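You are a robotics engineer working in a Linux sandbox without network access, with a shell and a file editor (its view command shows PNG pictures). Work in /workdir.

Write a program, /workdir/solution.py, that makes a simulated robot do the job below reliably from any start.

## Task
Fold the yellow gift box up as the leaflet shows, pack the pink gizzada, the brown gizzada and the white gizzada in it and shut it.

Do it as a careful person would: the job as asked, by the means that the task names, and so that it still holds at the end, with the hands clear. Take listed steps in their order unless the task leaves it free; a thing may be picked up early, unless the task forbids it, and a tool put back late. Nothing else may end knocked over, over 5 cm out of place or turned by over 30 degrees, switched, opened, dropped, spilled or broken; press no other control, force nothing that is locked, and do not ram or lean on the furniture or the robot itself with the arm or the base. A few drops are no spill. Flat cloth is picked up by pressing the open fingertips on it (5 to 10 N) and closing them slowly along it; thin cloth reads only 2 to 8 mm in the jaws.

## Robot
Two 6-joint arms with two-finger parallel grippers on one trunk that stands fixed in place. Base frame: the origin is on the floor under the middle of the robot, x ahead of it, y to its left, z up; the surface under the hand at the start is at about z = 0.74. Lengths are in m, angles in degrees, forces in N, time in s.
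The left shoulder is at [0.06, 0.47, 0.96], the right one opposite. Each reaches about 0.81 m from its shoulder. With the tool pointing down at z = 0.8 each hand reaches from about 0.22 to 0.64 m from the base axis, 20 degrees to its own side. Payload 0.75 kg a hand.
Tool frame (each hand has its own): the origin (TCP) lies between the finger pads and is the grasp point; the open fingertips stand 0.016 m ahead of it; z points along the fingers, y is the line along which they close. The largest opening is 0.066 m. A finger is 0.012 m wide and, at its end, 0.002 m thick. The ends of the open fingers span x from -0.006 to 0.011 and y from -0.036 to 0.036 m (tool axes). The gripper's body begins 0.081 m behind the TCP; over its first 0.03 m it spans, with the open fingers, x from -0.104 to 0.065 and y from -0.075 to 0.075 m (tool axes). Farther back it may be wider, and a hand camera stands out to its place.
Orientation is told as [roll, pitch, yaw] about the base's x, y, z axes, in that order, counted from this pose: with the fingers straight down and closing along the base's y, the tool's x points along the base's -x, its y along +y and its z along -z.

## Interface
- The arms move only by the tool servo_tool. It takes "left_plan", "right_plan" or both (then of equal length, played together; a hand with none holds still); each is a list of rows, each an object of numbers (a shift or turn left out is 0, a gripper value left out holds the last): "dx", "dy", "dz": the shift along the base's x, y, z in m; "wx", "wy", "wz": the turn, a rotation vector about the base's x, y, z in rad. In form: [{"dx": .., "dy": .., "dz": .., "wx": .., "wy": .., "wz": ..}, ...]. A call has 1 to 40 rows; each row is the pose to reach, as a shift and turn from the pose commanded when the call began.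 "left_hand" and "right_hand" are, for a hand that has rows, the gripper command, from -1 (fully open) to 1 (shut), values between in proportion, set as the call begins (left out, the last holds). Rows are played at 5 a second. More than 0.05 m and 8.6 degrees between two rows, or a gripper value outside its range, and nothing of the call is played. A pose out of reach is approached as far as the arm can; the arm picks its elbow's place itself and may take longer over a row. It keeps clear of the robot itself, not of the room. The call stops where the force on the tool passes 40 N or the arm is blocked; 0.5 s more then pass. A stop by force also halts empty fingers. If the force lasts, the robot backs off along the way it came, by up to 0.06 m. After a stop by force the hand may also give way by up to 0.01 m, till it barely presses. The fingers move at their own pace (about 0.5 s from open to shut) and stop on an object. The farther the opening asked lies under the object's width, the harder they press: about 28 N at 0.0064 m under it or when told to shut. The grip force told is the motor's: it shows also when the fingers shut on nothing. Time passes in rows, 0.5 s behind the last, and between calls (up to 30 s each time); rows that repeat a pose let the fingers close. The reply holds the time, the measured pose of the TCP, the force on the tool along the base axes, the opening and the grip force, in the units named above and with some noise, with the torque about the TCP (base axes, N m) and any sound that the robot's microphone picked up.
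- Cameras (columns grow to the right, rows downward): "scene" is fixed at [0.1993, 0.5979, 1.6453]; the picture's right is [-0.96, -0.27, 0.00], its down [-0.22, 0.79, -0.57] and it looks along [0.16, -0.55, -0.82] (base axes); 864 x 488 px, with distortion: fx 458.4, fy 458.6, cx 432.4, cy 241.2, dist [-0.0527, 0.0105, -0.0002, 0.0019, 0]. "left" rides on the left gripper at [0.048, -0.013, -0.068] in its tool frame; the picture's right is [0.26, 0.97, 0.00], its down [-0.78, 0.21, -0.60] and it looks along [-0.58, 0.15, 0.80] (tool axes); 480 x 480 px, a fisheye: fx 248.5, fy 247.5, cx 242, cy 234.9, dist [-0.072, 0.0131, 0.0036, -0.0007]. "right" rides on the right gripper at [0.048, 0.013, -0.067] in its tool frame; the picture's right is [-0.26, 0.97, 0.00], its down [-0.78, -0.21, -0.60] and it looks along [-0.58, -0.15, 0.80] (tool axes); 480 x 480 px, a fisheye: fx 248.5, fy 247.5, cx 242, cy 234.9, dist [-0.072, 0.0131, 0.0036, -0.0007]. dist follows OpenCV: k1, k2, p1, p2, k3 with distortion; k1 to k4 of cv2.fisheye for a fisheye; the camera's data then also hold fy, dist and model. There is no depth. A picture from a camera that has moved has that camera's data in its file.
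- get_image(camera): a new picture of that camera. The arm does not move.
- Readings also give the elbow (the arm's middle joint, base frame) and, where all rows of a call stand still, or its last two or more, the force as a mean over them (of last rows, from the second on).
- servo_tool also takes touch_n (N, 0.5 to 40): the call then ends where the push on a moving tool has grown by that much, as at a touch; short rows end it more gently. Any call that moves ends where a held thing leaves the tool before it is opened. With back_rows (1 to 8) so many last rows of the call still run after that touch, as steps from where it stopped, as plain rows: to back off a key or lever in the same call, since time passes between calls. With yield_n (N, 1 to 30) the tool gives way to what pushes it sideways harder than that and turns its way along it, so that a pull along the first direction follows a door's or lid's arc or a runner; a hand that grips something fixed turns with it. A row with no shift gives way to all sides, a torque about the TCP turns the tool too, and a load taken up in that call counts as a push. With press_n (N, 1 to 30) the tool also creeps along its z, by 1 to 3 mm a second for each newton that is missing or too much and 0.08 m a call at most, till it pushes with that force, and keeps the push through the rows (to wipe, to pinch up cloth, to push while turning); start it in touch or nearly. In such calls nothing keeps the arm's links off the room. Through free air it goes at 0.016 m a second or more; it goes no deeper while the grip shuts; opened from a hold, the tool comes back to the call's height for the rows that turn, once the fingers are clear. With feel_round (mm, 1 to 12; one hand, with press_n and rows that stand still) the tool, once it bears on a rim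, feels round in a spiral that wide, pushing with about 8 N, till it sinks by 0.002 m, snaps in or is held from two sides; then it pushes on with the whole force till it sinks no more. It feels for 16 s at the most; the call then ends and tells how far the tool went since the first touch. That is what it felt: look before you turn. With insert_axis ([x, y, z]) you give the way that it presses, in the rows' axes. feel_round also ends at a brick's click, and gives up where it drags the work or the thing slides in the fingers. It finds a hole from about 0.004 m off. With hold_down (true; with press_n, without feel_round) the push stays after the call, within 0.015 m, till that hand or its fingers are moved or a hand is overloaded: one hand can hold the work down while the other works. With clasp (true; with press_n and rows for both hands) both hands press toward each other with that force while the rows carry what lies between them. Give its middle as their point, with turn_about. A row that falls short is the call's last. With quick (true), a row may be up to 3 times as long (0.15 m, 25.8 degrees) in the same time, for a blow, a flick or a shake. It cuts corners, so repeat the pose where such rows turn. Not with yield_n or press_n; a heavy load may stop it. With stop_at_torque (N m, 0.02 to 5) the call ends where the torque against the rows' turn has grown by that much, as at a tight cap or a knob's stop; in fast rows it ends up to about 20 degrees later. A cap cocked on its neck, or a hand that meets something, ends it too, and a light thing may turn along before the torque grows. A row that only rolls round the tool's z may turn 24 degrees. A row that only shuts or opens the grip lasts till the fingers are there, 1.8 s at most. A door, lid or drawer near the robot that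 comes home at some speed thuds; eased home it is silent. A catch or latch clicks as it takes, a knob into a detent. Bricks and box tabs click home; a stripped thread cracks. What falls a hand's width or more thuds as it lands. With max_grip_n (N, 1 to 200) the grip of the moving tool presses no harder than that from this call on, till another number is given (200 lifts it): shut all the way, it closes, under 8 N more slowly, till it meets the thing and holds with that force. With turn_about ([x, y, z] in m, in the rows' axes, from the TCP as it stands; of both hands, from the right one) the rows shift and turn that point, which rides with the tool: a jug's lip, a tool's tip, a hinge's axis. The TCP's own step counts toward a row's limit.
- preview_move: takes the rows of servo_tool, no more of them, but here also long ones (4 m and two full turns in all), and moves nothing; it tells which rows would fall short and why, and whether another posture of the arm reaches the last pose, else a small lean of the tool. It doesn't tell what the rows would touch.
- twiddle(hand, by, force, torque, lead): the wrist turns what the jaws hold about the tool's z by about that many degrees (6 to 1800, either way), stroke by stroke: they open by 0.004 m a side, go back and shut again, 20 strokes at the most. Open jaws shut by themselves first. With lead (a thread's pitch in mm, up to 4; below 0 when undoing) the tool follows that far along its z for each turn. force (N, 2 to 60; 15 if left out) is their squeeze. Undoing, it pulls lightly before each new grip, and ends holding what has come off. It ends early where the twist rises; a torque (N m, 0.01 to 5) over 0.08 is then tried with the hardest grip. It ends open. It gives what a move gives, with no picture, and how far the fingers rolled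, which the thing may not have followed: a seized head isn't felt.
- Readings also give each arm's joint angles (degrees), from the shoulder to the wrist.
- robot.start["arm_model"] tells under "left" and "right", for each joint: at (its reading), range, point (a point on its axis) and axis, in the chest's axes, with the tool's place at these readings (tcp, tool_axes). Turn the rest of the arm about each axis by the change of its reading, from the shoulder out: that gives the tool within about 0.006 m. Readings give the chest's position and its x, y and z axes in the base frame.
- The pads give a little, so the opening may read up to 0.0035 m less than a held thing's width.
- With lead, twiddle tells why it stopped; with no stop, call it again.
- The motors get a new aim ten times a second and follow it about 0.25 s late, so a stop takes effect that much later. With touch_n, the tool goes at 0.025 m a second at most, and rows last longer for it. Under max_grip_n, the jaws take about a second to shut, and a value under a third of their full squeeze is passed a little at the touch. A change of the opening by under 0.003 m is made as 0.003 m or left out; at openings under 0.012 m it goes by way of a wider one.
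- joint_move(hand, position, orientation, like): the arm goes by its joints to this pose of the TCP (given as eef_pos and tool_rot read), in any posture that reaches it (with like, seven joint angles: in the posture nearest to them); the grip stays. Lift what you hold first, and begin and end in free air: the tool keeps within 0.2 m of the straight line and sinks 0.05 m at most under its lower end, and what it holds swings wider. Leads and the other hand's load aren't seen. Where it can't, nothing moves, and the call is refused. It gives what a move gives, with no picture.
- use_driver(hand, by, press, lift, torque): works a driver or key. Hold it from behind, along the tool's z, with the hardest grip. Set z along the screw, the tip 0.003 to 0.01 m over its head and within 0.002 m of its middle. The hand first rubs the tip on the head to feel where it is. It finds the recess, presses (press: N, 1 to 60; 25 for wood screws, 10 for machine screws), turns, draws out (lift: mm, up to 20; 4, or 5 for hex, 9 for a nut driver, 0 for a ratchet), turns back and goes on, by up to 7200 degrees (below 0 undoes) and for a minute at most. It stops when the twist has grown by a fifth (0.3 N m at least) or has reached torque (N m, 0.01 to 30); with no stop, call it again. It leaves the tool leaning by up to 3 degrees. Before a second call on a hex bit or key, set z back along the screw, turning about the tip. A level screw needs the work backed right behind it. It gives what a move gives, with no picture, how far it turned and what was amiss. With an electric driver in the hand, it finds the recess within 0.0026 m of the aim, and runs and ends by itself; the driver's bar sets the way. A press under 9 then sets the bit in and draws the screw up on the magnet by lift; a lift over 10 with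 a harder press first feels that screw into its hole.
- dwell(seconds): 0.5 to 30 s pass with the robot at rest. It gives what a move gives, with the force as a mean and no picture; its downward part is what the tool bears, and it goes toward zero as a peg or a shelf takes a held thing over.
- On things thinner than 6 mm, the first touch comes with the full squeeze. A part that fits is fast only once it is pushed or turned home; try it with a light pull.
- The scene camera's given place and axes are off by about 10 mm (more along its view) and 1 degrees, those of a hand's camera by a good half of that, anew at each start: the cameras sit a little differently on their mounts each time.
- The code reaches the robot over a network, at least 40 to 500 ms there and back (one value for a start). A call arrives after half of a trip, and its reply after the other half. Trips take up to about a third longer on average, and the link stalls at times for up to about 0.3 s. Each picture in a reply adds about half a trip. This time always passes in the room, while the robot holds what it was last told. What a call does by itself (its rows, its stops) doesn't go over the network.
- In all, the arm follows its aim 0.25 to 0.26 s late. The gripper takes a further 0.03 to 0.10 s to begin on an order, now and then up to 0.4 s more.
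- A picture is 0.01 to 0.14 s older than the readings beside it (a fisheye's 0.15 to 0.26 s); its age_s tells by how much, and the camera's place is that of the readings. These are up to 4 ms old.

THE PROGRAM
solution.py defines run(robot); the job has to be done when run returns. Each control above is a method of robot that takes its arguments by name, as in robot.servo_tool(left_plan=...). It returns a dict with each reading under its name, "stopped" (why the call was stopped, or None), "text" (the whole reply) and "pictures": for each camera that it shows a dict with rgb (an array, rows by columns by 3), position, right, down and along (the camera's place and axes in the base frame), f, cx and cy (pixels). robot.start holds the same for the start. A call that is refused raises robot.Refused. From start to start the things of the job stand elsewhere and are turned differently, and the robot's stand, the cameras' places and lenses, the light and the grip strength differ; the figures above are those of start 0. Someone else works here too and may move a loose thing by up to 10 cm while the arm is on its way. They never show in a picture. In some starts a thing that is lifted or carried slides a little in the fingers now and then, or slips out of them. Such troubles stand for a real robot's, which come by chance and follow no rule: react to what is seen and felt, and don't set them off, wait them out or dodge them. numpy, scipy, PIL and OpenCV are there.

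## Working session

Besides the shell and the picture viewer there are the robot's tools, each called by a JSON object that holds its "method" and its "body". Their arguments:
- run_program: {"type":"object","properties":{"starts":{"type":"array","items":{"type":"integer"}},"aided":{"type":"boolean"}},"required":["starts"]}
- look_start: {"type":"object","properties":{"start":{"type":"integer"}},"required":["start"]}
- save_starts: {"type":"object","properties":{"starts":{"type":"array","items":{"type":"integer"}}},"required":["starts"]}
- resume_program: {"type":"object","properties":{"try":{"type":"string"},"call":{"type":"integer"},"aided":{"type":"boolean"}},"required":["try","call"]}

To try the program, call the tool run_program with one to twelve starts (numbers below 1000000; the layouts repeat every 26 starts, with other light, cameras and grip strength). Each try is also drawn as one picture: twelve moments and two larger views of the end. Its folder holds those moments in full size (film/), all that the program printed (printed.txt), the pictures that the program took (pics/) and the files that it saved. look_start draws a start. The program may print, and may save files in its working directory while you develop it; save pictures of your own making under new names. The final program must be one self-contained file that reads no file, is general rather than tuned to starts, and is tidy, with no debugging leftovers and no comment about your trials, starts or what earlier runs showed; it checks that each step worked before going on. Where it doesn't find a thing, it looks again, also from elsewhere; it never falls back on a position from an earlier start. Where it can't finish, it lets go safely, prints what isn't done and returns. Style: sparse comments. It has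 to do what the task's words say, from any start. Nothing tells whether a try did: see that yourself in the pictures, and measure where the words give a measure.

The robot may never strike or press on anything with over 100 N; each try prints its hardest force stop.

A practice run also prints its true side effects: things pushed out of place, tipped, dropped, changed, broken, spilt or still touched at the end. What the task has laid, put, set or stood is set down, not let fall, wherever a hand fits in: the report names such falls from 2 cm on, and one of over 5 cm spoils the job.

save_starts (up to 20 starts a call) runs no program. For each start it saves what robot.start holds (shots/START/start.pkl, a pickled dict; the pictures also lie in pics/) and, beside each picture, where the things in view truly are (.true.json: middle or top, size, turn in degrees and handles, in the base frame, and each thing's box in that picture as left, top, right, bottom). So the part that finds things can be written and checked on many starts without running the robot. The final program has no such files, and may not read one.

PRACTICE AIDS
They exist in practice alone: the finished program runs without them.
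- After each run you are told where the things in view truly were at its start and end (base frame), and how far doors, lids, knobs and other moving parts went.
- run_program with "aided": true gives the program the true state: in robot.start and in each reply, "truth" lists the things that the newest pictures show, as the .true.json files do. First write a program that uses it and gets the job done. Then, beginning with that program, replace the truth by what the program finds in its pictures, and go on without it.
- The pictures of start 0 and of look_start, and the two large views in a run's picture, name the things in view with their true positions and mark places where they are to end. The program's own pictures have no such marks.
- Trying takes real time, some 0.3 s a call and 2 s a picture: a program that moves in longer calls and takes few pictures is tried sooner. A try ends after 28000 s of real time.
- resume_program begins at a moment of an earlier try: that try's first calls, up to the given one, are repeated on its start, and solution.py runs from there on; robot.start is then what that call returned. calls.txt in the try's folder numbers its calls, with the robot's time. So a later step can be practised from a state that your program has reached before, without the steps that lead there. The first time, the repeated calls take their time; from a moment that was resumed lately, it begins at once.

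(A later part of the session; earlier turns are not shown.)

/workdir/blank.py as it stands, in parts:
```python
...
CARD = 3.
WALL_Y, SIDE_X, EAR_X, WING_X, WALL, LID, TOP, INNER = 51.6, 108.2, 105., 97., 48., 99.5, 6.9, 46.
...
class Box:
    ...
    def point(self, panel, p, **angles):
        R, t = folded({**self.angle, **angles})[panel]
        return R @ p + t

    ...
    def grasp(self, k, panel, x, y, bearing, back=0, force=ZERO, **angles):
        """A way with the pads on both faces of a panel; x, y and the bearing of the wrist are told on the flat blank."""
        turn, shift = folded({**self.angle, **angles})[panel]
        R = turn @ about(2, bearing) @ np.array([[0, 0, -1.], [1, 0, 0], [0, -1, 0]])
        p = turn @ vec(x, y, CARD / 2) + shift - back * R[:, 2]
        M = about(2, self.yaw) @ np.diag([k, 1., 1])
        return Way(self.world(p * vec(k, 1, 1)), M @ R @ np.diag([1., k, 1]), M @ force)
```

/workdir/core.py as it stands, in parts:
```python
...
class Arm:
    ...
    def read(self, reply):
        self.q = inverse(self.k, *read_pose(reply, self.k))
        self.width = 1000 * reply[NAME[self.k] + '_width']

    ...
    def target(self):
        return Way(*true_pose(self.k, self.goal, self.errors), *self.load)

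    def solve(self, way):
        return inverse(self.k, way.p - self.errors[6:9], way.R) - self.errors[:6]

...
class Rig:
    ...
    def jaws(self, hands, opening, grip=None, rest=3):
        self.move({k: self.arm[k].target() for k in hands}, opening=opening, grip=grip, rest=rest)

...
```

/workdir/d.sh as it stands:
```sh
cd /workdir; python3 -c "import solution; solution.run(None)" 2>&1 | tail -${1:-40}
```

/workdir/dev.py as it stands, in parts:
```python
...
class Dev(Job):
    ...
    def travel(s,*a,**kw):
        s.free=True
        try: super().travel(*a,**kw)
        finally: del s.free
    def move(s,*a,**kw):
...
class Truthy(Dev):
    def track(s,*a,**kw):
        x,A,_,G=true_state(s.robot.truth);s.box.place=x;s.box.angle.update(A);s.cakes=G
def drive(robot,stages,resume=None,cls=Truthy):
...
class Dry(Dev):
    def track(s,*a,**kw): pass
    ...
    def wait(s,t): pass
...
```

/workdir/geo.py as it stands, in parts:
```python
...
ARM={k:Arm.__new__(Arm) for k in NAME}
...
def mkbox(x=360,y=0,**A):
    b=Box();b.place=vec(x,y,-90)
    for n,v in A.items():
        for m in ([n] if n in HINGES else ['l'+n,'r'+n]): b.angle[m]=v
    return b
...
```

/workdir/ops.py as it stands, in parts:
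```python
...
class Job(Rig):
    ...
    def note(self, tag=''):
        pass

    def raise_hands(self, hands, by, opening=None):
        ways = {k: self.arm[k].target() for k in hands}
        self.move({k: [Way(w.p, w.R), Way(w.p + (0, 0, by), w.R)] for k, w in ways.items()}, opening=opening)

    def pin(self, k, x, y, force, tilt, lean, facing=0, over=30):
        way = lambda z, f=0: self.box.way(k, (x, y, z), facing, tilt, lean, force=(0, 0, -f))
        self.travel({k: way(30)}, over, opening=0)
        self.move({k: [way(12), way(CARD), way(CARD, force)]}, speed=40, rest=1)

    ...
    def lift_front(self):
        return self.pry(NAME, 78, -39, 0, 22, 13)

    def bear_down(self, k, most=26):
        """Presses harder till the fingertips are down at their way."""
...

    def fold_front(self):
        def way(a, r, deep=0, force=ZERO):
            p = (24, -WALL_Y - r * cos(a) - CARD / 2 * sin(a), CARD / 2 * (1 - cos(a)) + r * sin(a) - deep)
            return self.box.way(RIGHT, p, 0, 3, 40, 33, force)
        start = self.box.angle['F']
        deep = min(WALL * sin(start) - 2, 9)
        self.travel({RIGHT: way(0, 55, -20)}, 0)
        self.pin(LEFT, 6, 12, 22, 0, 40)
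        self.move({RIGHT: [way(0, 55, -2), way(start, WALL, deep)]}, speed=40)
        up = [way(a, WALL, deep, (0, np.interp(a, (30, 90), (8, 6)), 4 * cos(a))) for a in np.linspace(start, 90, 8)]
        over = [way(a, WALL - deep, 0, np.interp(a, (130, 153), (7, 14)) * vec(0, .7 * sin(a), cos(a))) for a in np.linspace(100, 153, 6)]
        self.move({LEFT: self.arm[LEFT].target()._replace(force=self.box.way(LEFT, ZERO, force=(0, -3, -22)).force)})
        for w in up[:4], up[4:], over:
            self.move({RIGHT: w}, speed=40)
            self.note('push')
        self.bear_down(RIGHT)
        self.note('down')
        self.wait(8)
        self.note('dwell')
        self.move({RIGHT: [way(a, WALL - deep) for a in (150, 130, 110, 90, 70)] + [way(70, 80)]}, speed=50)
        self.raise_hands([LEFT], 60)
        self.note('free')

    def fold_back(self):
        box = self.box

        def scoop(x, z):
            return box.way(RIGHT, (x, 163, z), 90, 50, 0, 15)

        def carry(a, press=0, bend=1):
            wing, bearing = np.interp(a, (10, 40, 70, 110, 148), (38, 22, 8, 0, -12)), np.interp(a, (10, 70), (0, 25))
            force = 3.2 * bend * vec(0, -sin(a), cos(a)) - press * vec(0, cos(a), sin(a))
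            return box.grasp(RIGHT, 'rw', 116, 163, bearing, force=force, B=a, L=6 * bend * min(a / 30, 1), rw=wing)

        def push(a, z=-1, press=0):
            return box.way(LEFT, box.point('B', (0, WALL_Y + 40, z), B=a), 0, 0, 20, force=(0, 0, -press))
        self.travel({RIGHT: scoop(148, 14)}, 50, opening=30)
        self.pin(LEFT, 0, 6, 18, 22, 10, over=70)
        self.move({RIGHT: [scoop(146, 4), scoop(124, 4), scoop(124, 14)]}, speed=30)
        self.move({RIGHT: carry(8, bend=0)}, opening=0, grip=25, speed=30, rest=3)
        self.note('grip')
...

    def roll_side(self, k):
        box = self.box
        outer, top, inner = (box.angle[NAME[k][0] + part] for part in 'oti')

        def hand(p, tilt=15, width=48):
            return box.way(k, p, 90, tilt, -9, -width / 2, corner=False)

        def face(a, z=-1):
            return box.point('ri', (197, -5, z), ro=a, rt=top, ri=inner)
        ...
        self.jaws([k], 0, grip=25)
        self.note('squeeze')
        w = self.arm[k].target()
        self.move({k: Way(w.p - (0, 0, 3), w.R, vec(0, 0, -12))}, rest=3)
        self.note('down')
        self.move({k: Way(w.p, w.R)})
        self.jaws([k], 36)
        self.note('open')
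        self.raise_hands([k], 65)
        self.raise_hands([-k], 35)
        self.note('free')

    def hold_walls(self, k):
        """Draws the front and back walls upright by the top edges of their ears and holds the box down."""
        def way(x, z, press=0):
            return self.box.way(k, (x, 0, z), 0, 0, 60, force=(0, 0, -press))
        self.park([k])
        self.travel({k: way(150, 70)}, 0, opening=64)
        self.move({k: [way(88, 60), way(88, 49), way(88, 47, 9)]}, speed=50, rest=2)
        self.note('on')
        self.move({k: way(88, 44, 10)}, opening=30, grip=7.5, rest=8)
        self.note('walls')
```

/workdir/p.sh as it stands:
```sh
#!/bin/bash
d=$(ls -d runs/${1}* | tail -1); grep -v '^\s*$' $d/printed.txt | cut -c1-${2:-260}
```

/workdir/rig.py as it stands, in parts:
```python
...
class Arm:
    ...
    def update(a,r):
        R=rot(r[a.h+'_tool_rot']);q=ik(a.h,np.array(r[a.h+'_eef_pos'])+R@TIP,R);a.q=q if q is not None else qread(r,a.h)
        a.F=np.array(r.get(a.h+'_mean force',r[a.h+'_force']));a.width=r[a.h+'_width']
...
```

View /workdir/runs/041_start22/film.png

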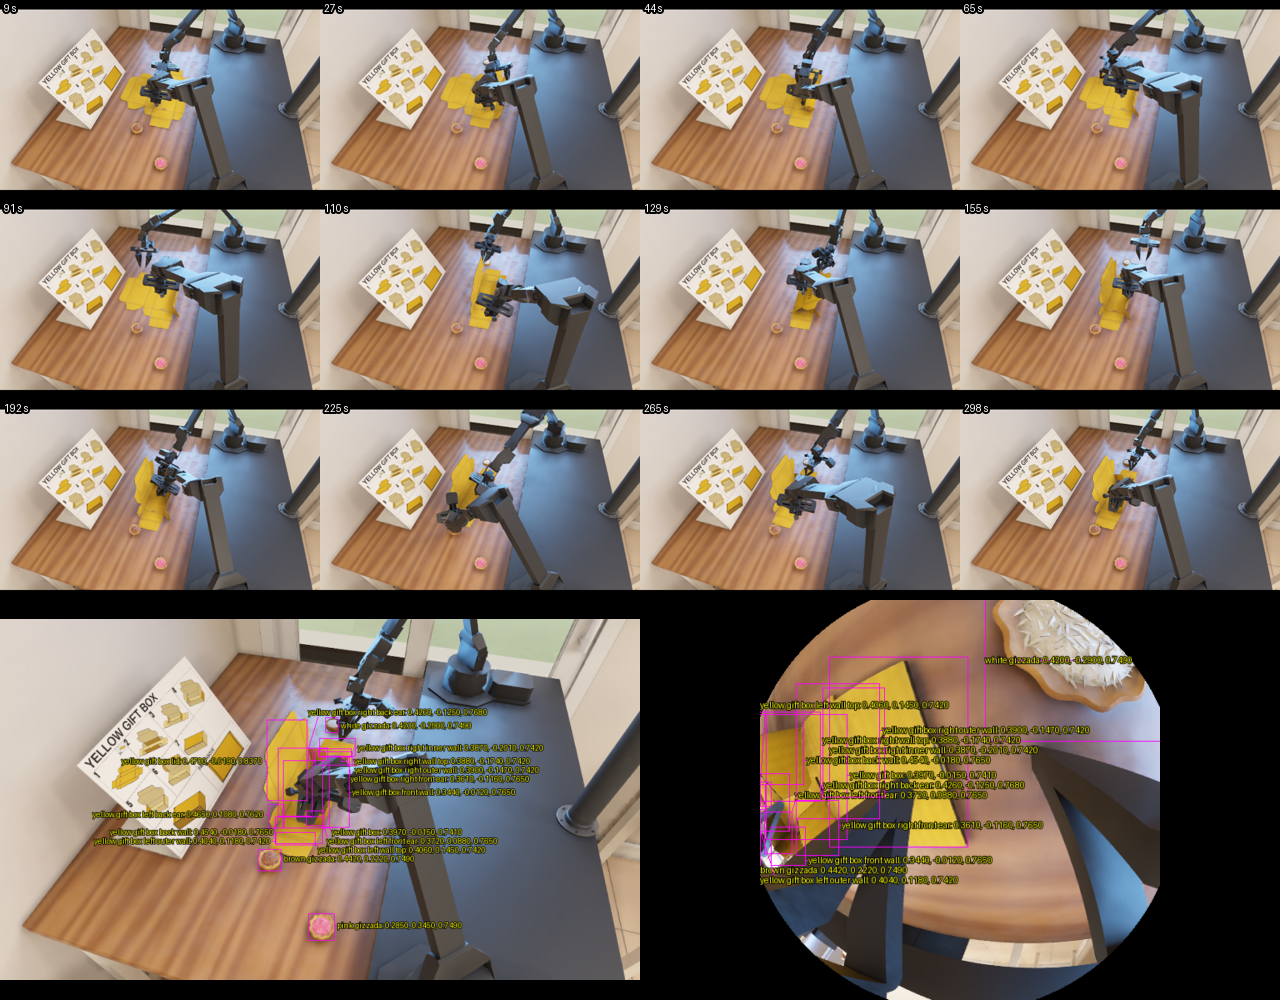

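```bash
cd /workdir && cp ops.py old/ops1.py && python3 - <<'E'
s=open('ops.py').read()
a=s.index("    def fold_front(self):");
new='''    def fold_front(self):
        def way(a, r, deep=0, force=ZERO):
            p = (24, -WALL_Y - r * cos(a) - CARD / 2 * sin(a), CARD / 2 * (1 - cos(a)) + r * sin(a) - deep)
            return self.box.way(RIGHT, p, 0, 3, 40, 33, force)
        start = self.box.angle['F']
        deep = min(WALL * sin(start) - 2, 9)
        self.travel({RIGHT: way(0, 55, -20)}, 0)
        self.pin(LEFT, 6, 12, 22, 0, 40)
        self.move({RIGHT: [way(0, 55, -2), way(start, WALL, deep)]}, speed=40)
        up = [way(a, WALL, deep, (0, np.interp(a, (30, 90), (8, 6)), 4 * cos(a))) for a in np.linspace(start, 90, 8)]
        over = [way(a, WALL - deep, 0, np.interp(a, (130, 153), (7, 14)) * vec(0, .7 * sin(a), cos(a))) for a in np.linspace(100, 153, 6)]
        self.move({LEFT: self.arm[LEFT].target()._replace(force=self.box.way(LEFT, ZERO, force=(0, -3, -22)).force)})
        self.move({RIGHT: up + over}, speed=40)
        self.note('down')
        self.wait(6)
        self.note('dwell')
        self.move({RIGHT: [way(a, WALL - deep) for a in (150, 130, 110, 90, 70)] + [way(70, 80)]}, speed=50)
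        self.raise_hands([LEFT], 60)
        self.park([RIGHT])
        self.box.angle['F'] = 86
        self.note('free')

    def park(self, hands, over=90):
        self.travel({k: self.box.way(k, (190, -45, 100), 0, 0, 15) for k in hands}, over)

    def hold(self, k, lift=0, tip=0, press=0):
        """The way of a hand that has the front wall between its pads; tip leans the wall outward."""
        return self.box.way(k, (42, -WALL_Y - 24 * sin(tip), 24 * cos(tip) + CARD / 2 + lift), 0, tip, 32, force=(0, 0, -press))

    def clamp(self, k, x, y):
        """Takes the front wall, slides the box to x, y, square to the robot, and holds it down."""
        tip = 90 - self.box.angle['F']
        self.travel({k: self.hold(k, 35, tip)}, 70, opening=44)
        self.move({k: self.hold(k, 0, tip)}, speed=60)
        self.jaws([k], 0, grip=25, rest=4)
        self.note('clamped')
        self.box.place = vec(x, y, -90)
        self.move({k: [self.hold(k, 0, tip), self.hold(k, press=10)]}, speed=40, turn=15, rest=2)
        self.note('placed')

    def unclamp(self, k):
        self.move({k: self.hold(k)})
        self.jaws([k], 36)
        self.raise_hands([k], 50)

    def fold_back(self):
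        box = self.box

        def scoop(x, z, width=30):
            return box.way(RIGHT, (x, 163, z), 90, 50, 0, width / 2)

        def carry(a, press=0, bend=1):
            wing, bearing = np.interp(a, (10, 40, 70, 110, 148), (38, 22, 8, 0, -12)), np.interp(a, (10, 70), (0, 25))
            force = 3.2 * bend * vec(0, -sin(a), cos(a)) - press * vec(0, cos(a), sin(a))
            return box.grasp(RIGHT, 'rw', 116, 163, bearing, force=force, B=a, L=6 * bend * min(a / 30, 1), rw=wing)

        def push(a, z=-1, press=0):
            return box.way(LEFT, box.point('B', (0, WALL_Y + 40, z), B=a), 0, 0, 20, force=(0, 0, -press))
        tip = 90 - box.angle['F']
        self.travel({RIGHT: scoop(185, 14, 66)}, 50, opening=66)
        self.move({LEFT: self.hold(LEFT, 3, tip + 8)}, rest=2)
        self.note('hoisted')
        self.move({RIGHT: [scoop(170, 4, 66), scoop(120, 4, 66)]}, speed=50)
        self.note('under')
        self.move({LEFT: self.hold(LEFT, 0, tip + 2)})
        self.jaws([LEFT], 36)
        self.pin(LEFT, 0, 6, 18, 22, 10, over=70)
        self.note('pinned')
        self.move({RIGHT: scoop(124, 14)}, opening=30, speed=30)
        self.move({RIGHT: carry(8, bend=0)}, opening=0, grip=25, speed=30, rest=3)
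        self.note('grip')
        self.move({RIGHT: [carry(a) for a in np.linspace(20, 86, 6)] + [carry(86, 14)]}, speed=60)
        self.note('up')
        self.move({LEFT: [box.way(LEFT, p, 0, 22, 10) for p in ((0, 6, CARD), (0, -5, 70), (200, -30, 90))]})
        self.note('unpinned')
        self.move({RIGHT: [carry(a, np.interp(a, (90, 130), (14, 5))) for a in np.linspace(95, 138, 5)]}, speed=60)
        self.note('over')
        self.travel({LEFT: push(138, -30)}, 130)
        self.move({LEFT: [push(138, -3), push(146, press=8), push(156, press=14)]}, speed=25)
        self.move({RIGHT: carry(148, bend=0)})
        self.note('pushed')
        self.bear_down(LEFT, 30)
        self.note('down')
        self.wait(8)
        self.note('dwell')
        self.move({LEFT: [push(145), push(138, -20)]}, speed=40)
        self.park([LEFT], 130)
        self.move({RIGHT: [carry(a, bend=0) for a in (130, 110, 90)]}, speed=60)
        self.jaws([RIGHT], 30)
        w = self.arm[RIGHT].target()
        self.move({RIGHT: Way(w.p - 50 * w.R[:, 2], w.R)})
        self.park([RIGHT])
        box.angle.update(B=90, rw=5)
        self.note('free')

    def fold_ear(self, k, side):
        """Sweeps an ear round with one finger and pinches it flat against its wall."""
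        def way(u, v, width=0):
            return self.box.way(k, (EAR_X + u, side * (WALL_Y - v), 26), 0, 0, 56, side * width / 2, corner=False)
        self.travel({k: way(70, -52)}, 0, opening=0)
        self.move({k: [way(46 * cos(a) - 16, 46 * sin(a) - 12) for a in (-60, -40, -20, 0)]}, speed=70)
        self.note('swept')
        self.move({k: [way(u, v, 50) for u, v in ((29, 13), (20, 25), (6, 31), (-10, 31), (-22, 27))]}, opening=50, speed=45)
        self.note('round')
        self.jaws([k], 0, grip=20, rest=15)
        self.note('pinched')
        self.jaws([k], 56)
        self.note('open')
        self.move({k: way(75, 2)}, speed=80)
        self.box.angle[NAME[k][0] + ('be' if side > 0 else 'fe')] = 97
        self.note('free')

    def fold_ears(self, k):
        self.travel({k: self.box.way(k, (215, -60, 75), 0, 0, 45)}, 0)
        for side in (-1, 1):
            self.fold_ear(k, side)
        self.park([k])

    def raise_side(self, k):
        box = self.box

        def hand(p, force=ZERO):
            return box.way(k, p, 90, 20, -9, 33, force, corner=False)

        def lift(a, more=0):
            bend = np.clip(a / 3, 0, 5) + more / 2
            edge = box.point('ri', (211, -5, 0), ro=a, rt=bend, ri=bend)
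            total = a + 2 * bend
            slope, deep = max(total, 70), np.interp(total, (45, 85), (14, 15))
            along, normal = vec(cos(total), 0, sin(total)), vec(-sin(total), 0, cos(total))
            force = 1.5 * normal - np.interp(total, (40, 65), (4, 0)) * along
            return hand(edge - deep * vec(cos(slope), 0, sin(slope)), force)

        self.travel({k: hand((232, -5, 12))}, 40, opening=66)
        tip = 2
        self.move({-k: self.hold(-k, 18, tip)}, rest=2)
        self.note('hoisted')
        self.move({k: [hand((225, -5, 2)), hand((206, -5, 2), (-3, 0, 0))]}, speed=30)
        self.note('under')
        self.move({-k: [self.hold(-k), self.hold(-k, press=12)], k: [lift(8), lift(10)]}, speed=20)
        self.note('lowered')
        for a in ((15, 22), (30, 45), (60, 75, 90)):
            self.move({k: [lift(x) for x in a]}, speed=40)
            self.note(f'lift {a[-1]:.0f}')
        self.move({k: [lift(90, more) for more in (15, 30, 45)]}, speed=50)
        self.note('over')
        self.move({k: [hand(p) for p in ((110, -5, 95), (165, -5, 85), (190, -5, 100))]})
        box.angle.update({NAME[k][0] + part: a for part, a in zip('oti', (45, 10, 10))})
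        self.note('free')

'''
b=s.index("    def roll_side(self, k):");c=s.index("    def hold_walls")
roll=s[b:c].replace("""        self.raise_hands([k], 65)
        self.raise_hands([-k], 35)
""","""        self.raise_hands([k], 65)
        box.angle.update({NAME[k][0] + part: 90 for part in 'oti'})
""")
open('ops.py','w').write(s[:a]+new+roll.rstrip()+'\n')
E
cat > solution.py <<'E'
import sys; sys.path.insert(0,'/workdir')
from dev import *
def run(robot): drive(robot,['j.lift_front(),j.box.angle.update(F=10),j.track()','j.fold_front(),j.track()','j.clamp(LEFT,350,-20)','j.fold_back(),j.track()',
'j.clamp(LEFT,395,-10),j.fold_ears(RIGHT),j.unclamp(LEFT),j.park([LEFT]),j.track()','j.clamp(RIGHT,395,-10),j.fold_ears(LEFT),j.track()',
'j.raise_side(LEFT),j.track()','j.roll_side(LEFT),j.track()','j.unclamp(RIGHT),j.park(NAME),j.note()'],resume=('029_start22',7))
E
./d.sh 90; grep -n "def run" -A3 runs/040_start22/solution.py; grep "== done" runs/03[6-9]*/printed.txt runs/040*/printed.txt | cut -c1-200
```

```text
Traceback (most recent call last):
  File "<string>", line 1, in <module>
    import solution; solution.run(None)
                     ~~~~~~~~~~~~^^^^^^
  File "/workdir/solution.py", line 3, in run
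    def run(robot): drive(robot,['j.lift_front(),j.box.angle.update(F=10),j.track()','j.fold_front(),j.track()','j.clamp(LEFT,350,-20)','j.fold_back(),j.track()',
                    ~~~~~^^^^^^^^^^^^^^^^^^^^^^^^^^^^^^^^^^^^^^^^^^^^^^^^^^^^^^^^^^^^^^^^^^^^^^^^^^^^^^^^^^^^^^^^^^^^^^^^^^^^^^^^^^^^^^^^^^^^^^^^^^^^^^^^^^^^^^^^^
  File "/workdir/dev.py", line 95, in drive
    if robot is None: return dry(stages,resume)
                             ~~~^^^^^^^^^^^^^^^
  File "/workdir/dev.py", line 131, in dry
    eval(st,dict(globals(),j=job)) if isinstance(st,str) else st(job)
    ~~~~^^^^^^^^^^^^^^^^^^^^^^^^^^
  File "<string>", line 1, in <module>
    import solution; solution.run(None)
    ^^^^^^^^^^^^^
  File "/workdir/ops.py", line 130, in fold_back
    self.move({LEFT: self.hold(LEFT, 3, tip + 8)}, rest=2)
    ~~~~~~~~~^^^^^^^^^^^^^^^^^^^^^^^^^^^^^^^^^^^^^^^^^^^^^
  File "/workdir/dev.py", line 82, in move
    try: super().move(*a,**kw)
         ~~~~~~~~~~~~^^^^^^^^^
  File "/workdir/core.py", line 213, in move
    raise Trouble(f'the {NAME[k]} hand cannot reach there')
core.Trouble: the left hand cannot reach there
   hover {-1: np.float64(1.6), 1: np.float64(1.6)} {-1: np.float64(2.4967250065645796), 1: np.float64(2.496725006564481)}
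== dry j.lift_front(),j.box.angle.update(F=10),j.track() 16
== dry j.fold_front(),j.track() 25
== dry j.clamp(LEFT,350,-20) 29
   ~ 30 L.f-/F=-5 L.f+/F=0
    q left [ 61.  30. 112.  56.   3. -83.]
3:def run(robot): drive(robot,['j.lift_front() or j.lift_front(),j.box.angle.update(F=12),j.track()','j.fold_front(),j.box.angle.update(F=88),j.track()','j.move({LEFT:j.box.way(LEFT,(120,0,120),0,0,15)})','j.pry([RIGHT],76,165,90,-25,6),j.track()','j.fold_back(),j.track(),j.note()'],resume=('029_start22',7))
runs/036_start22/printed.txt:== done j.box.angle.update(rfe=90) call 95 t 223.1
runs/036_start22/printed.txt:== done walls call 103 t 243.5
runs/036_start22/printed.txt:== done j.track(),j.pry([RIGHT],152,0,90,-15,7,-30),j.track() call 113 t 264.5
runs/036_start22/printed.txt:== done j.raise_side(RIGHT),j.box.angle.update(ro=50,rt=15,ri=10),j.track() call 122 t 282.7
runs/037_start22/printed.txt:== done j.roll_side(RIGHT),j.track() call 141 t 311.0
runs/037_start22/printed.txt:== done j.park(NAME),j.note() call 142 t 314.4
runs/038_start22/printed.txt:== done j.hold_walls(LEFT),j.track() call 125 t 292.1
runs/038_start22/printed.txt:== done j.roll_side(RIGHT),j.track() call 144 t 317.5
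runs/038_start22/printed.txt:== done j.park(NAME),j.note() call 145 t 321.0
runs/039_start22/printed.txt:== done j.hold_walls(LEFT),j.track() call 126 t 294.6
runs/039_start22/printed.txt:== done j.roll_side(RIGHT),j.track() call 145 t 320.3
runs/039_start22/printed.txt:== done j.park(NAME),j.note() call 146 t 323.9
runs/040_start22/printed.txt:== done j.lift_front() or j.lift_front(),j.box.angle.update(F=12),j.track() call 17 t 29.7
runs/040_start22/printed.txt:== done j.fold_front(),j.box.angle.update(F=88),j.track() call 29 t 59.0
runs/040_start22/printed.txt:== done j.move({LEFT:j.box.way(LEFT,(120,0,120),0,0,15)}) call 30 t 60.9
runs/040_start22/printed.txt:== done j.pry([RIGHT],76,165,90,-25,6),j.track() call 40 t 81.7
runs/040_start22/printed.txt:== done j.fold_back(),j.track(),j.note() call 59 t 139.2
```

```bash
cd /workdir && python3 - <<'E'
from geo import *
for xc in (350,395,420):
  for yc in (-30,0,30):
    b=mkbox(xc,yc,F=90)
    print(xc,yc,[ (lean,tip,ARM[LEFT].solve(b.way(LEFT,(42,-51.6,26),0,tip,lean)).round()[3:]) for lean in (10,25,32,40) for tip in (0,12)])
E
```

```text
350 -30 [(10, 0, array([  7.,  47., -33.])), (10, 12, array([-11.,  39., -18.])), (25, 0, array([ 28.,  29., -55.])), (25, 12, array([  6.,  16., -36.])), (32, 0, array([ 49.,  23., -77.])), (32, 12, array([ 45.,   9., -76.])), (40, 0, array([  81.,   23., -109.])), (40, 12, array([ 114.,   13., -147.]))]
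350 0 [(10, 0, array([  7.,  44., -36.])), (10, 12, array([-11.,  35., -19.])), (25, 0, array([ 33.,  27., -62.])), (25, 12, array([ 12.,  13., -43.])), (32, 0, array([ 56.,  22., -86.])), (32, 12, array([  68.,    8., -101.])), (40, 0, array([  86.,   24., -118.])), (40, 12, array([ 121.,   16., -156.]))]
350 30 [(10, 0, array([  8.,  40., -39.])), (10, 12, array([-11.,  31., -20.])), (25, 0, array([ 37.,  25., -69.])), (25, 12, array([ 21.,  10., -54.])), (32, 0, array([ 62.,  22., -95.])), (32, 12, array([  89.,    9., -124.])), (40, 0, array([  91.,   25., -125.])), (40, 12, array([ 125.,   19., -162.]))]
395 -30 [(10, 0, array([  7.,  52., -37.])), (10, 12, array([ -8.,  41., -25.])), (25, 0, array([ 27.,  34., -58.])), (25, 12, array([ 12.,  20., -46.])), (32, 0, array([ 45.,  28., -76.])), (32, 12, array([ 43.,  14., -77.])), (40, 0, array([  70.,   27., -102.])), (40, 12, array([  93.,   15., -129.]))]
395 0 [(10, 0, array([  8.,  48., -40.])), (10, 12, array([ -8.,  37., -26.])), (25, 0, array([ 31.,  32., -64.])), (25, 12, array([ 18.,  17., -53.])), (32, 0, array([ 50.,  27., -83.])), (32, 12, array([ 56.,  13., -93.])), (40, 0, array([  75.,   27., -110.])), (40, 12, array([ 101.,   17., -140.]))]
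395 30 [(10, 0, array([  9.,  45., -43.])), (10, 12, array([ -8.,  33., -28.])), (25, 0, array([ 35.,  30., -70.])), (25, 12, array([ 25.,  15., -63.])), (32, 0, array([ 55.,  27., -91.])), (32, 12, array([  70.,   13., -109.])), (40, 0, array([  79.,   29., -117.])), (40, 12, array([ 106.,   20., -148.]))]
420 -30 [(10, 0, array([  7.,  55., -39.])), (10, 12, array([ -7.,  43., -28.])), (25, 0, array([ 27.,  37., -59.])), (25, 12, array([ 14.,  22., -50.])), (32, 0, array([ 43.,  31., -75.])), (32, 12, array([ 41.,  16., -77.])), (40, 0, array([ 65.,  29., -98.])), (40, 12, array([  83.,   17., -122.]))]
420 0 [(10, 0, array([  8.,  51., -42.])), (10, 12, array([ -7.,  39., -30.])), (25, 0, array([ 30.,  34., -64.])), (25, 12, array([ 19.,  20., -57.])), (32, 0, array([ 47.,  30., -82.])), (32, 12, array([ 51.,  15., -90.])), (40, 0, array([  70.,   30., -106.])), (40, 12, array([  91.,   19., -132.]))]
420 30 [(10, 0, array([  9.,  47., -45.])), (10, 12, array([ -7.,  35., -32.])), (25, 0, array([ 33.,  33., -70.])), (25, 12, array([ 26.,  17., -66.])), (32, 0, array([ 51.,  30., -89.])), (32, 12, array([  62.,   15., -104.])), (40, 0, array([  73.,   31., -112.])), (40, 12, array([  97.,   21., -141.]))]
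```

```bash
cd /workdir && python3 - <<'E'
s=open('ops.py').read()
s=s.replace("0, tip, 32, force=(0, 0, -press))","0, tip, self.lean, force=(0, 0, -press))")
s=s.replace("def clamp(self, k, x, y):","def clamp(self, k, x, y, lean=32):")
s=s.replace("""        tip = 90 - self.box.angle['F']
        self.travel({k: self.hold(k, 35, tip)}""","""        tip, self.lean = np.clip(90 - self.box.angle['F'], -5, 6), lean
        self.travel({k: self.hold(k, 35, tip)}""")
open('ops.py','w').write(s)
E
sed -i 's/j.clamp(LEFT,350,-20)/j.clamp(LEFT,350,-20,10)/' solution.py; ./d.sh 90
```

```text
   hover {-1: np.float64(1.6), 1: np.float64(1.6)} {-1: np.float64(2.4967250065645796), 1: np.float64(2.496725006564481)}
== dry j.lift_front(),j.box.angle.update(F=10),j.track() 16
== dry j.fold_front(),j.track() 25
== dry j.clamp(LEFT,350,-20,10) 29
   ~ 30 L.f-/F=-5 L.f+/F=0
   ~ 35 R.f+/rw=-1 L.f+/F=0 L.f-/F=0
   short 0.0 [  0.   0. -14.]
== dry j.fold_back(),j.track() 50
   ~ 55 L.f-/F=-5 L.f+/F=0
   ~ 62 L.f-/F=-5 L.f+/F=0
   ~ 64 R.rail/rw=5
   ~ 68 L.f-/F=-5 L.f+/F=0
== dry j.clamp(LEFT,395,-10),j.fold_ears(RIGHT),j.unclamp(LEFT),j.park([LEFT]),j.track() 72
   ~ 77 R.f+/F=-5 R.f-/F=0
   ~ 84 R.f+/F=-5 R.f-/F=0
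   ~ 86 L.rail/lw=5
   ~ 90 R.f+/F=-5 R.f-/F=0
== dry j.clamp(RIGHT,395,-10),j.fold_ears(LEFT),j.track() 90
   ~ 91 R.f+/F=-5 R.f-/F=0 L.joint6=4
   ~ 92 L.joint6=4
   ~ 93 L.joint6=3
   ~ 98 L.cam/T=5
== dry j.raise_side(LEFT),j.track() 99
   ~ 105 L.cam/lw=7
   ~ 106 L.cam/lw=5 L.cam/L=5
   ~ 108 L.cam/L=5 L.cam/lw=5
   ~ 109 L.cam/lw=5 L.cam/L=6
   ~ 110 L.cam/lw=5 L.cam/L=5
   ~ 111 L.cam/lw=5 L.cam/L=6
   ~ 112 L.cam/L=6 L.cam/lw=6
   ~ 114 L.cam/lw=6 L.cam/L=6
   ~ 115 L.cam/lw=5 L.cam/L=6
   ~ 116 L.cam/L=6 L.cam/lw=6
   ~ 117 L.cam/lw=5 L.cam/L=6
== dry j.roll_side(LEFT),j.track() 117
== dry j.unclamp(RIGHT),j.park(NAME),j.note() 121
```

```bash
cd /workdir && sed -i 's/return box.way(k, p, 90, 20, -9, 33, force, corner=False)/return box.way(k, p, 90, 18, -9, 33, force, corner=False)/; s/max(total, 70)/max(total, 72)/' ops.py
```

```text
(no output)
```

{"method": "resume_program", "body": {"try": "runs/029_start22", "call": 7, "aided": true}}

```text
start 22: the program ran to its end; ended at 82 s after 31 calls; force stops 1, the hardest at 44 N; side effects: gift box front is still touched; gift box right back ear is still touched; picture: runs/042_start22/film.png
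truly, at the start (base frame, m): yellow gift box middle [0.337, -0.035, 0.741], turned -88.0 degrees; pink gizzada middle [0.285, 0.345, 0.749], turned -114.0 degrees; yellow gift box inside top [0.341, -0.035, 0.743], turned -88.0 degrees; brown gizzada middle [0.434, 0.212, 0.749], turned -131.0 degrees; white gizzada middle [0.42, -0.29, 0.749], turned 139.0 degrees; yellow gift box right outer wall middle [0.341, -0.167, 0.741], turned to -0.0 degrees (shut 90.0, open 0.0); yellow gift box right front ear middle [0.267, -0.165, 0.741], turned to -0.0 degrees (shut 90.0, open 0.0); yellow gift box right wall top middle [0.342, -0.195, 0.741], turned to 0.0 degrees (shut 90.0, open 0.0); yellow gift box left inner wall middle [0.33, 0.151, 0.741], turned to 0.0 degrees (shut 90.0, open 0.0); yellow gift box right inner wall middle [0.343, -0.221, 0.741], turned to 0.0 degrees (shut 90.0, open 0.0); yellow gift box left wall top middle [0.331, 0.125, 0.741], turned to 0.0 degrees (shut 90.0, open 0.0); yellow gift box right back ear middle [0.415, -0.159, 0.741], turned to 0.0 degrees (shut 90.0, open 0.0); yellow gift box front wall middle [0.261, -0.038, 0.741], turned to 0.0 degrees (shut 90.0, open 0.0); yellow gift box left back ear middle [0.406, 0.095, 0.741], turned to 0.0 degrees (shut 90.0, open 0.0); yellow gift box left outer wall middle [0.332, 0.098, 0.741], turned to -0.0 degrees (shut 90.0, open 0.0); yellow gift box back wall middle [0.412, -0.032, 0.741], turned to -0.0 degrees (shut 90.0, open 0.0)
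truly, at the end (base frame, m): yellow gift box middle [0.411, -0.067, 0.752], turned -89.0 degrees; pink gizzada middle [0.285, 0.345, 0.749], turned -114.0 degrees; yellow gift box inside top [0.415, -0.067, 0.754], turned -89.0 degrees; brown gizzada middle [0.434, 0.212, 0.749], turned -131.0 degrees; white gizzada middle [0.425, -0.297, 0.749], turned 137.0 degrees; yellow gift box front wall middle [0.352, -0.068, 0.768], turned to 78.2 degrees (shut 90.0, open 0.0); yellow gift box right lid wing middle [0.563, -0.177, 0.774], turned to 0.8 degrees (shut 90.0, open 0.0); yellow gift box right back ear middle [0.487, -0.192, 0.765], turned to 2.7 degrees (shut 90.0, open 0.0); yellow gift box left front ear middle [0.342, 0.057, 0.761], turned to -22.5 degrees (shut 90.0, open 0.0); yellow gift box lid middle [0.559, -0.063, 0.772], turned to 0.4 degrees (shut 90.0, open 0.0); yellow gift box back wall middle [0.486, -0.065, 0.762], turned to 0.1 degrees (shut 90.0, open 0.0); yellow gift box left outer wall middle [0.408, 0.065, 0.75], turned to 0.8 degrees (shut 90.0, open 0.0); yellow gift box right outer wall middle [0.414, -0.2, 0.755], turned to 1.1 degrees (shut 90.0, open 0.0); yellow gift box tuck flap middle [0.629, -0.062, 0.781], turned to 0.0 degrees (shut 90.0, open 0.0); yellow gift box right wall top middle [0.414, -0.227, 0.756], turned to 1.1 degrees (shut 90.0, open 0.0); yellow gift box left wall top middle [0.407, 0.093, 0.75], turned to -0.0 degrees (shut 90.0, open 0.0)
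truly, parts that move: yellow gift box right outer wall turns from 90 (shut) to 0 (open) degrees: -0 at the start, -0 to 2.3 on the way, 1.1 at the end; yellow gift box right front ear turns from 90 (shut) to 0 (open) degrees: -0 at the start, -72.5 to -0 on the way, -39.4 at the end; yellow gift box right wall top turns from 90 (shut) to 0 (open) degrees: 0 at the start, 0 to 1.1 on the way, 1.1 at the end; yellow gift box left inner wall turns from 90 (shut) to 0 (open) degrees: 0 at the start, 0 to 0 on the way, -0 at the end; yellow gift box right inner wall turns from 90 (shut) to 0 (open) degrees: 0 at the start, 0 to 0.8 on the way, 0.8 at the end; yellow gift box left wall top turns from 90 (shut) to 0 (open) degrees: 0 at the start, 0 to 0 on the way, -0 at the end; yellow gift box right back ear turns from 90 (shut) to 0 (open) degrees: 0 at the start, 0 to 6.8 on the way, 2.7 at the end; yellow gift box front wall turns from 90 (shut) to 0 (open) degrees: 0 at the start, 0 to 158.9 on the way, 78.2 at the end
```

```bash
cd /workdir && ./p.sh 042
```

```text
   hover {-1: np.float64(1.0), 1: np.float64(2.3)} {-1: np.float64(2.0100196599467384), 1: np.float64(3.1149792309862514)}
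12 grip | l [-73 -71   6] e[ 0 -2  2] w61 g12 | r [ 75 -72   4] e[ 3 -3  2] w56 g11 | box d[ 0.1 -1.2] -0.0 
14 lift | l [-72 -71  18] e[ 1 -8  2] w49 g9 | r [ 76 -68  17] e[ 3 -4  2] w52 g9 | box d[ 0.  -1.2] 0.0 F=31
17 free | l [-72 -72  36] e[1 0 0] w66 g0 | r [ 72 -73  36] e[-1 -1  0] w66 g0 | box d[-0.8  5.9] -0.4 F=10
== done j.lift_front(),j.box.angle.update(F=10),j.track() call 17 t 29.5
23 down | l [ 0 13  8] e[2 1 1] w0 g23 | r [20 17 32] e[ 1 -1  5] w66 g1 | box d[1.  0.6] -0.0 F=145 lfe=-20 rfe=-20
24 dwell | box d[1.  0.6] -0.0 F=159 lfe=-72 rfe=-72
27 free | l [-2 12 65] e[-1  0 -2] w0 g23 | r [185 -42 102] e[0 3 1] w66 g0 | box d[0.8 0.7] 0.0 F=93 lfe=-39 rfe=-39
== done j.fold_front(),j.track() call 27 t 55.0
30 clamped | l [-36 -51  25] e[ 0 -1 -1] w2 g33 | box d[0.1 0.2] -0.1 
31 placed | l [-39 -51  25] e[-3  0 -1] w2 g33 | box d[-2.4  0.7] -0.4 F=90
== done j.clamp(LEFT,350,-20,10) call 31 t 63.2
   ~ 32 L.f+/F=-3 L.f-/F=1
33 hoisted | l [-37 -54  29] e[-1  0 -1] w2 g33 | r [164 163  40] e[0 0 0] w66 g0 | box d[-0.5  0.2] -0.3 tilt 1 F=84
34 under | r [105 167  28] e[ 6  4 -1] w66 g0 | box d[-3.9  1.4] 2.3 tilt 1 
   ~ 37 R.f+/rw=-1 L.f+/F=4 L.f-/F=4
  !! stopped in row 7 (left hand): the force on the tool passed its limit at 44 N (the readings are from after the stop); the commanded pose is now the measured one []
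    q left [ 66.  46.  79. -24.  35.  -7.]
    q left [ 66.  48.  79. -24.  35.  -6.]
    q left [ 66.  48.  79. -24.  35.  -6.]
^^^^^^^^^^^^^^^^^^^^^^^^^
  File "/workdir/dev.py", line 82, in move
    try: super().move(*a,**kw)
         ~~~~~~~~~~~~^^^^^^^^^
  File "/workdir/core.py", line 221, in move
    self.play({k: x[i:i + 40] for k, x in rows.items()}, dict(options))
    ~~~~~~~~~^^^^^^^^^^^^^^^^^^^^^^^^^^^^^^^^^^^^^^^^^^^^^^^^^^^^^^^^^^
  File "/workdir/dev.py", line 72, in play
    s.send(rows,options)
    ~~~~~~^^^^^^^^^^^^^^
  File "/workdir/dev.py", line 73, in send
    def send(s,rows,options): Job.play(s,rows,options)
                              ~~~~~~~~^^^^^^^^^^^^^^^^
  File "/workdir/core.py", line 241, in play
    raise (Slipped if 'left the tool' in why else Trouble)(f'a move was cut short ({why})')
core.Trouble: a move was cut short (stopped in row 7 (left hand): the force on the tool passed its limit at 44 N (the readings are from after the stop); the commanded pose is now the measured one)
38 exc | l [15  1 29] e[0 0 0] w2 g33 | r [119 181  28] e[0 0 0] w66 g0 | box d[47.1 61.1] 1.4 tilt 7 F=78 lfe=-22 rbe=3
```

```bash
cd /workdir && python3 - <<'E'
s=open('ops.py').read()
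s=s.replace("self.hold(LEFT, 3, tip + 8)","self.hold(LEFT, 25, tip + 10)")
s=s.replace("""        self.move({LEFT: self.hold(LEFT, 0, tip + 2)})
        self.jaws([LEFT], 36)
""","""        self.unclamp(LEFT)
""")
s=s.replace("""        tip = 90 - box.angle['F']
        self.travel({RIGHT: scoop""","""        tip = min(90 - box.angle['F'], 3)
        self.travel({RIGHT: scoop""")
s=s.replace("""        self.move({k: self.hold(k)})
        self.jaws([k], 36)""","""        self.move({k: self.hold(k)}, speed=40)
        self.jaws([k], 36)""")
s=s.replace("""        tip = 2
        self.move({-k: self.hold(-k, 18, tip)}, rest=2)""","""        self.move({-k: self.hold(-k, 20, 4)}, rest=2)""")
open('ops.py','w').write(s)
s=open('solution.py').read()
s=s.replace("'j.lift_front(),j.box.angle.update(F=10),j.track()','j.fold_front(),j.track()','j.clamp(LEFT,350,-20,10)',","").replace("('029_start22',7)","('042_start22',31)")
open('solution.py','w').write(s)
E
./d.sh 90 | head -12
```

```text
   ~ 32 L.f+/F=-3 L.f-/F=1
   ~ 38 R.f+/rw=-1
   short 0.0 [  0.   0. -14.]
== dry j.fold_back(),j.track() 53
   ~ 58 L.f+/F=-4 L.f-/F=-0
   ~ 65 L.f+/F=-4 L.f-/F=-0
   ~ 67 R.rail/rw=5
   ~ 71 L.f+/F=-4 L.f-/F=-0
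== dry j.clamp(LEFT,395,-10),j.fold_ears(RIGHT),j.unclamp(LEFT),j.park([LEFT]),j.track() 75
   ~ 80 R.f-/F=-4 R.f+/F=-0
   ~ 87 R.f-/F=-4 R.f+/F=-0
   ~ 89 L.rail/lw=5
```

{"method": "resume_program", "body": {"try": "runs/042_start22", "call": 31, "aided": true}}

```text
start 22: the program ran to its end; ended at 275 s after 96 calls; force stops 0; side effects: none; picture: runs/043_start22/film.png
truly, at the start (base frame, m): yellow gift box middle [0.337, -0.035, 0.741], turned -88.0 degrees; pink gizzada middle [0.285, 0.345, 0.749], turned -114.0 degrees; yellow gift box inside top [0.341, -0.035, 0.743], turned -88.0 degrees; brown gizzada middle [0.434, 0.212, 0.749], turned -131.0 degrees; white gizzada middle [0.42, -0.29, 0.749], turned 139.0 degrees; yellow gift box right outer wall middle [0.341, -0.167, 0.741], turned to -0.0 degrees (shut 90.0, open 0.0); yellow gift box right front ear middle [0.267, -0.165, 0.741], turned to -0.0 degrees (shut 90.0, open 0.0); yellow gift box right wall top middle [0.342, -0.195, 0.741], turned to 0.0 degrees (shut 90.0, open 0.0); yellow gift box left inner wall middle [0.33, 0.151, 0.741], turned to 0.0 degrees (shut 90.0, open 0.0); yellow gift box right inner wall middle [0.343, -0.221, 0.741], turned to 0.0 degrees (shut 90.0, open 0.0); yellow gift box left wall top middle [0.331, 0.125, 0.741], turned to 0.0 degrees (shut 90.0, open 0.0); yellow gift box right back ear middle [0.415, -0.159, 0.741], turned to 0.0 degrees (shut 90.0, open 0.0); yellow gift box front wall middle [0.261, -0.038, 0.741], turned to 0.0 degrees (shut 90.0, open 0.0); yellow gift box left back ear middle [0.406, 0.095, 0.741], turned to 0.0 degrees (shut 90.0, open 0.0); yellow gift box left outer wall middle [0.332, 0.098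, 0.741], turned to -0.0 degrees (shut 90.0, open 0.0); yellow gift box back wall middle [0.412, -0.032, 0.741], turned to -0.0 degrees (shut 90.0, open 0.0)
truly, at the end (base frame, m): yellow gift box middle [0.392, -0.013, 0.741], turned -90.0 degrees; pink gizzada middle [0.285, 0.345, 0.749], turned -114.0 degrees; yellow gift box inside top [0.396, -0.013, 0.743], turned -90.0 degrees; brown gizzada middle [0.452, 0.222, 0.749], turned -113.0 degrees; white gizzada middle [0.42, -0.29, 0.749], turned 139.0 degrees; yellow gift box left wall top middle [0.393, 0.124, 0.783], turned to 56.3 degrees (shut 90.0, open 0.0); yellow gift box left inner wall middle [0.393, 0.102, 0.796], turned to 44.3 degrees (shut 90.0, open 0.0); yellow gift box left outer wall middle [0.393, 0.11, 0.761], turned to 52.1 degrees (shut 90.0, open 0.0); yellow gift box left front ear middle [0.364, 0.093, 0.764], turned to 89.1 degrees (shut 90.0, open 0.0); yellow gift box right inner wall middle [0.391, -0.199, 0.743], turned to 0.0 degrees (shut 90.0, open 0.0); yellow gift box left lid wing middle [0.45, 0.101, 0.84], turned to 1.1 degrees (shut 90.0, open 0.0); yellow gift box right lid wing middle [0.447, -0.127, 0.841], turned to 2.4 degrees (shut 90.0, open 0.0); yellow gift box right front ear middle [0.362, -0.114, 0.764], turned to 98.4 degrees (shut 90.0, open 0.0); yellow gift box right wall top middle [0.391, -0.173, 0.742], turned to 0.1 degrees (shut 90.0, open 0.0); yellow gift box right outer wall middle [0.391, -0.145, 0.742], turned to 0.9 degrees (shut 90.0, open 0.0); yellow gift box left back ear middle [0.424, 0.092, 0.765], turned to 88.5 degrees (shut 90.0, open 0.0)
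truly, parts that move: yellow gift box right outer wall turns from 90 (shut) to 0 (open) degrees: -0 at the start, -0 to 1.4 on the way, 0.9 at the end; yellow gift box right front ear turns from 90 (shut) to 0 (open) degrees: -0 at the start, -72.5 to 172 on the way, 98.4 at the end; yellow gift box right wall top turns from 90 (shut) to 0 (open) degrees: 0 at the start, 0 to 0.2 on the way, 0.1 at the end; yellow gift box left inner wall turns from 90 (shut) to 0 (open) degrees: 0 at the start, 0 to 85.8 on the way, 44.3 at the end; yellow gift box right inner wall turns from 90 (shut) to 0 (open) degrees: 0 at the start, 0 to 0 on the way, 0 at the end; yellow gift box left wall top turns from 90 (shut) to 0 (open) degrees: 0 at the start, 0 to 98.5 on the way, 56.3 at the end; yellow gift box right back ear turns from 90 (shut) to 0 (open) degrees: 0 at the start, -34.2 to 172 on the way, 98.5 at the end; yellow gift box front wall turns from 90 (shut) to 0 (open) degrees: 0 at the start, 0 to 158.9 on the way, 90.9 at the end
```

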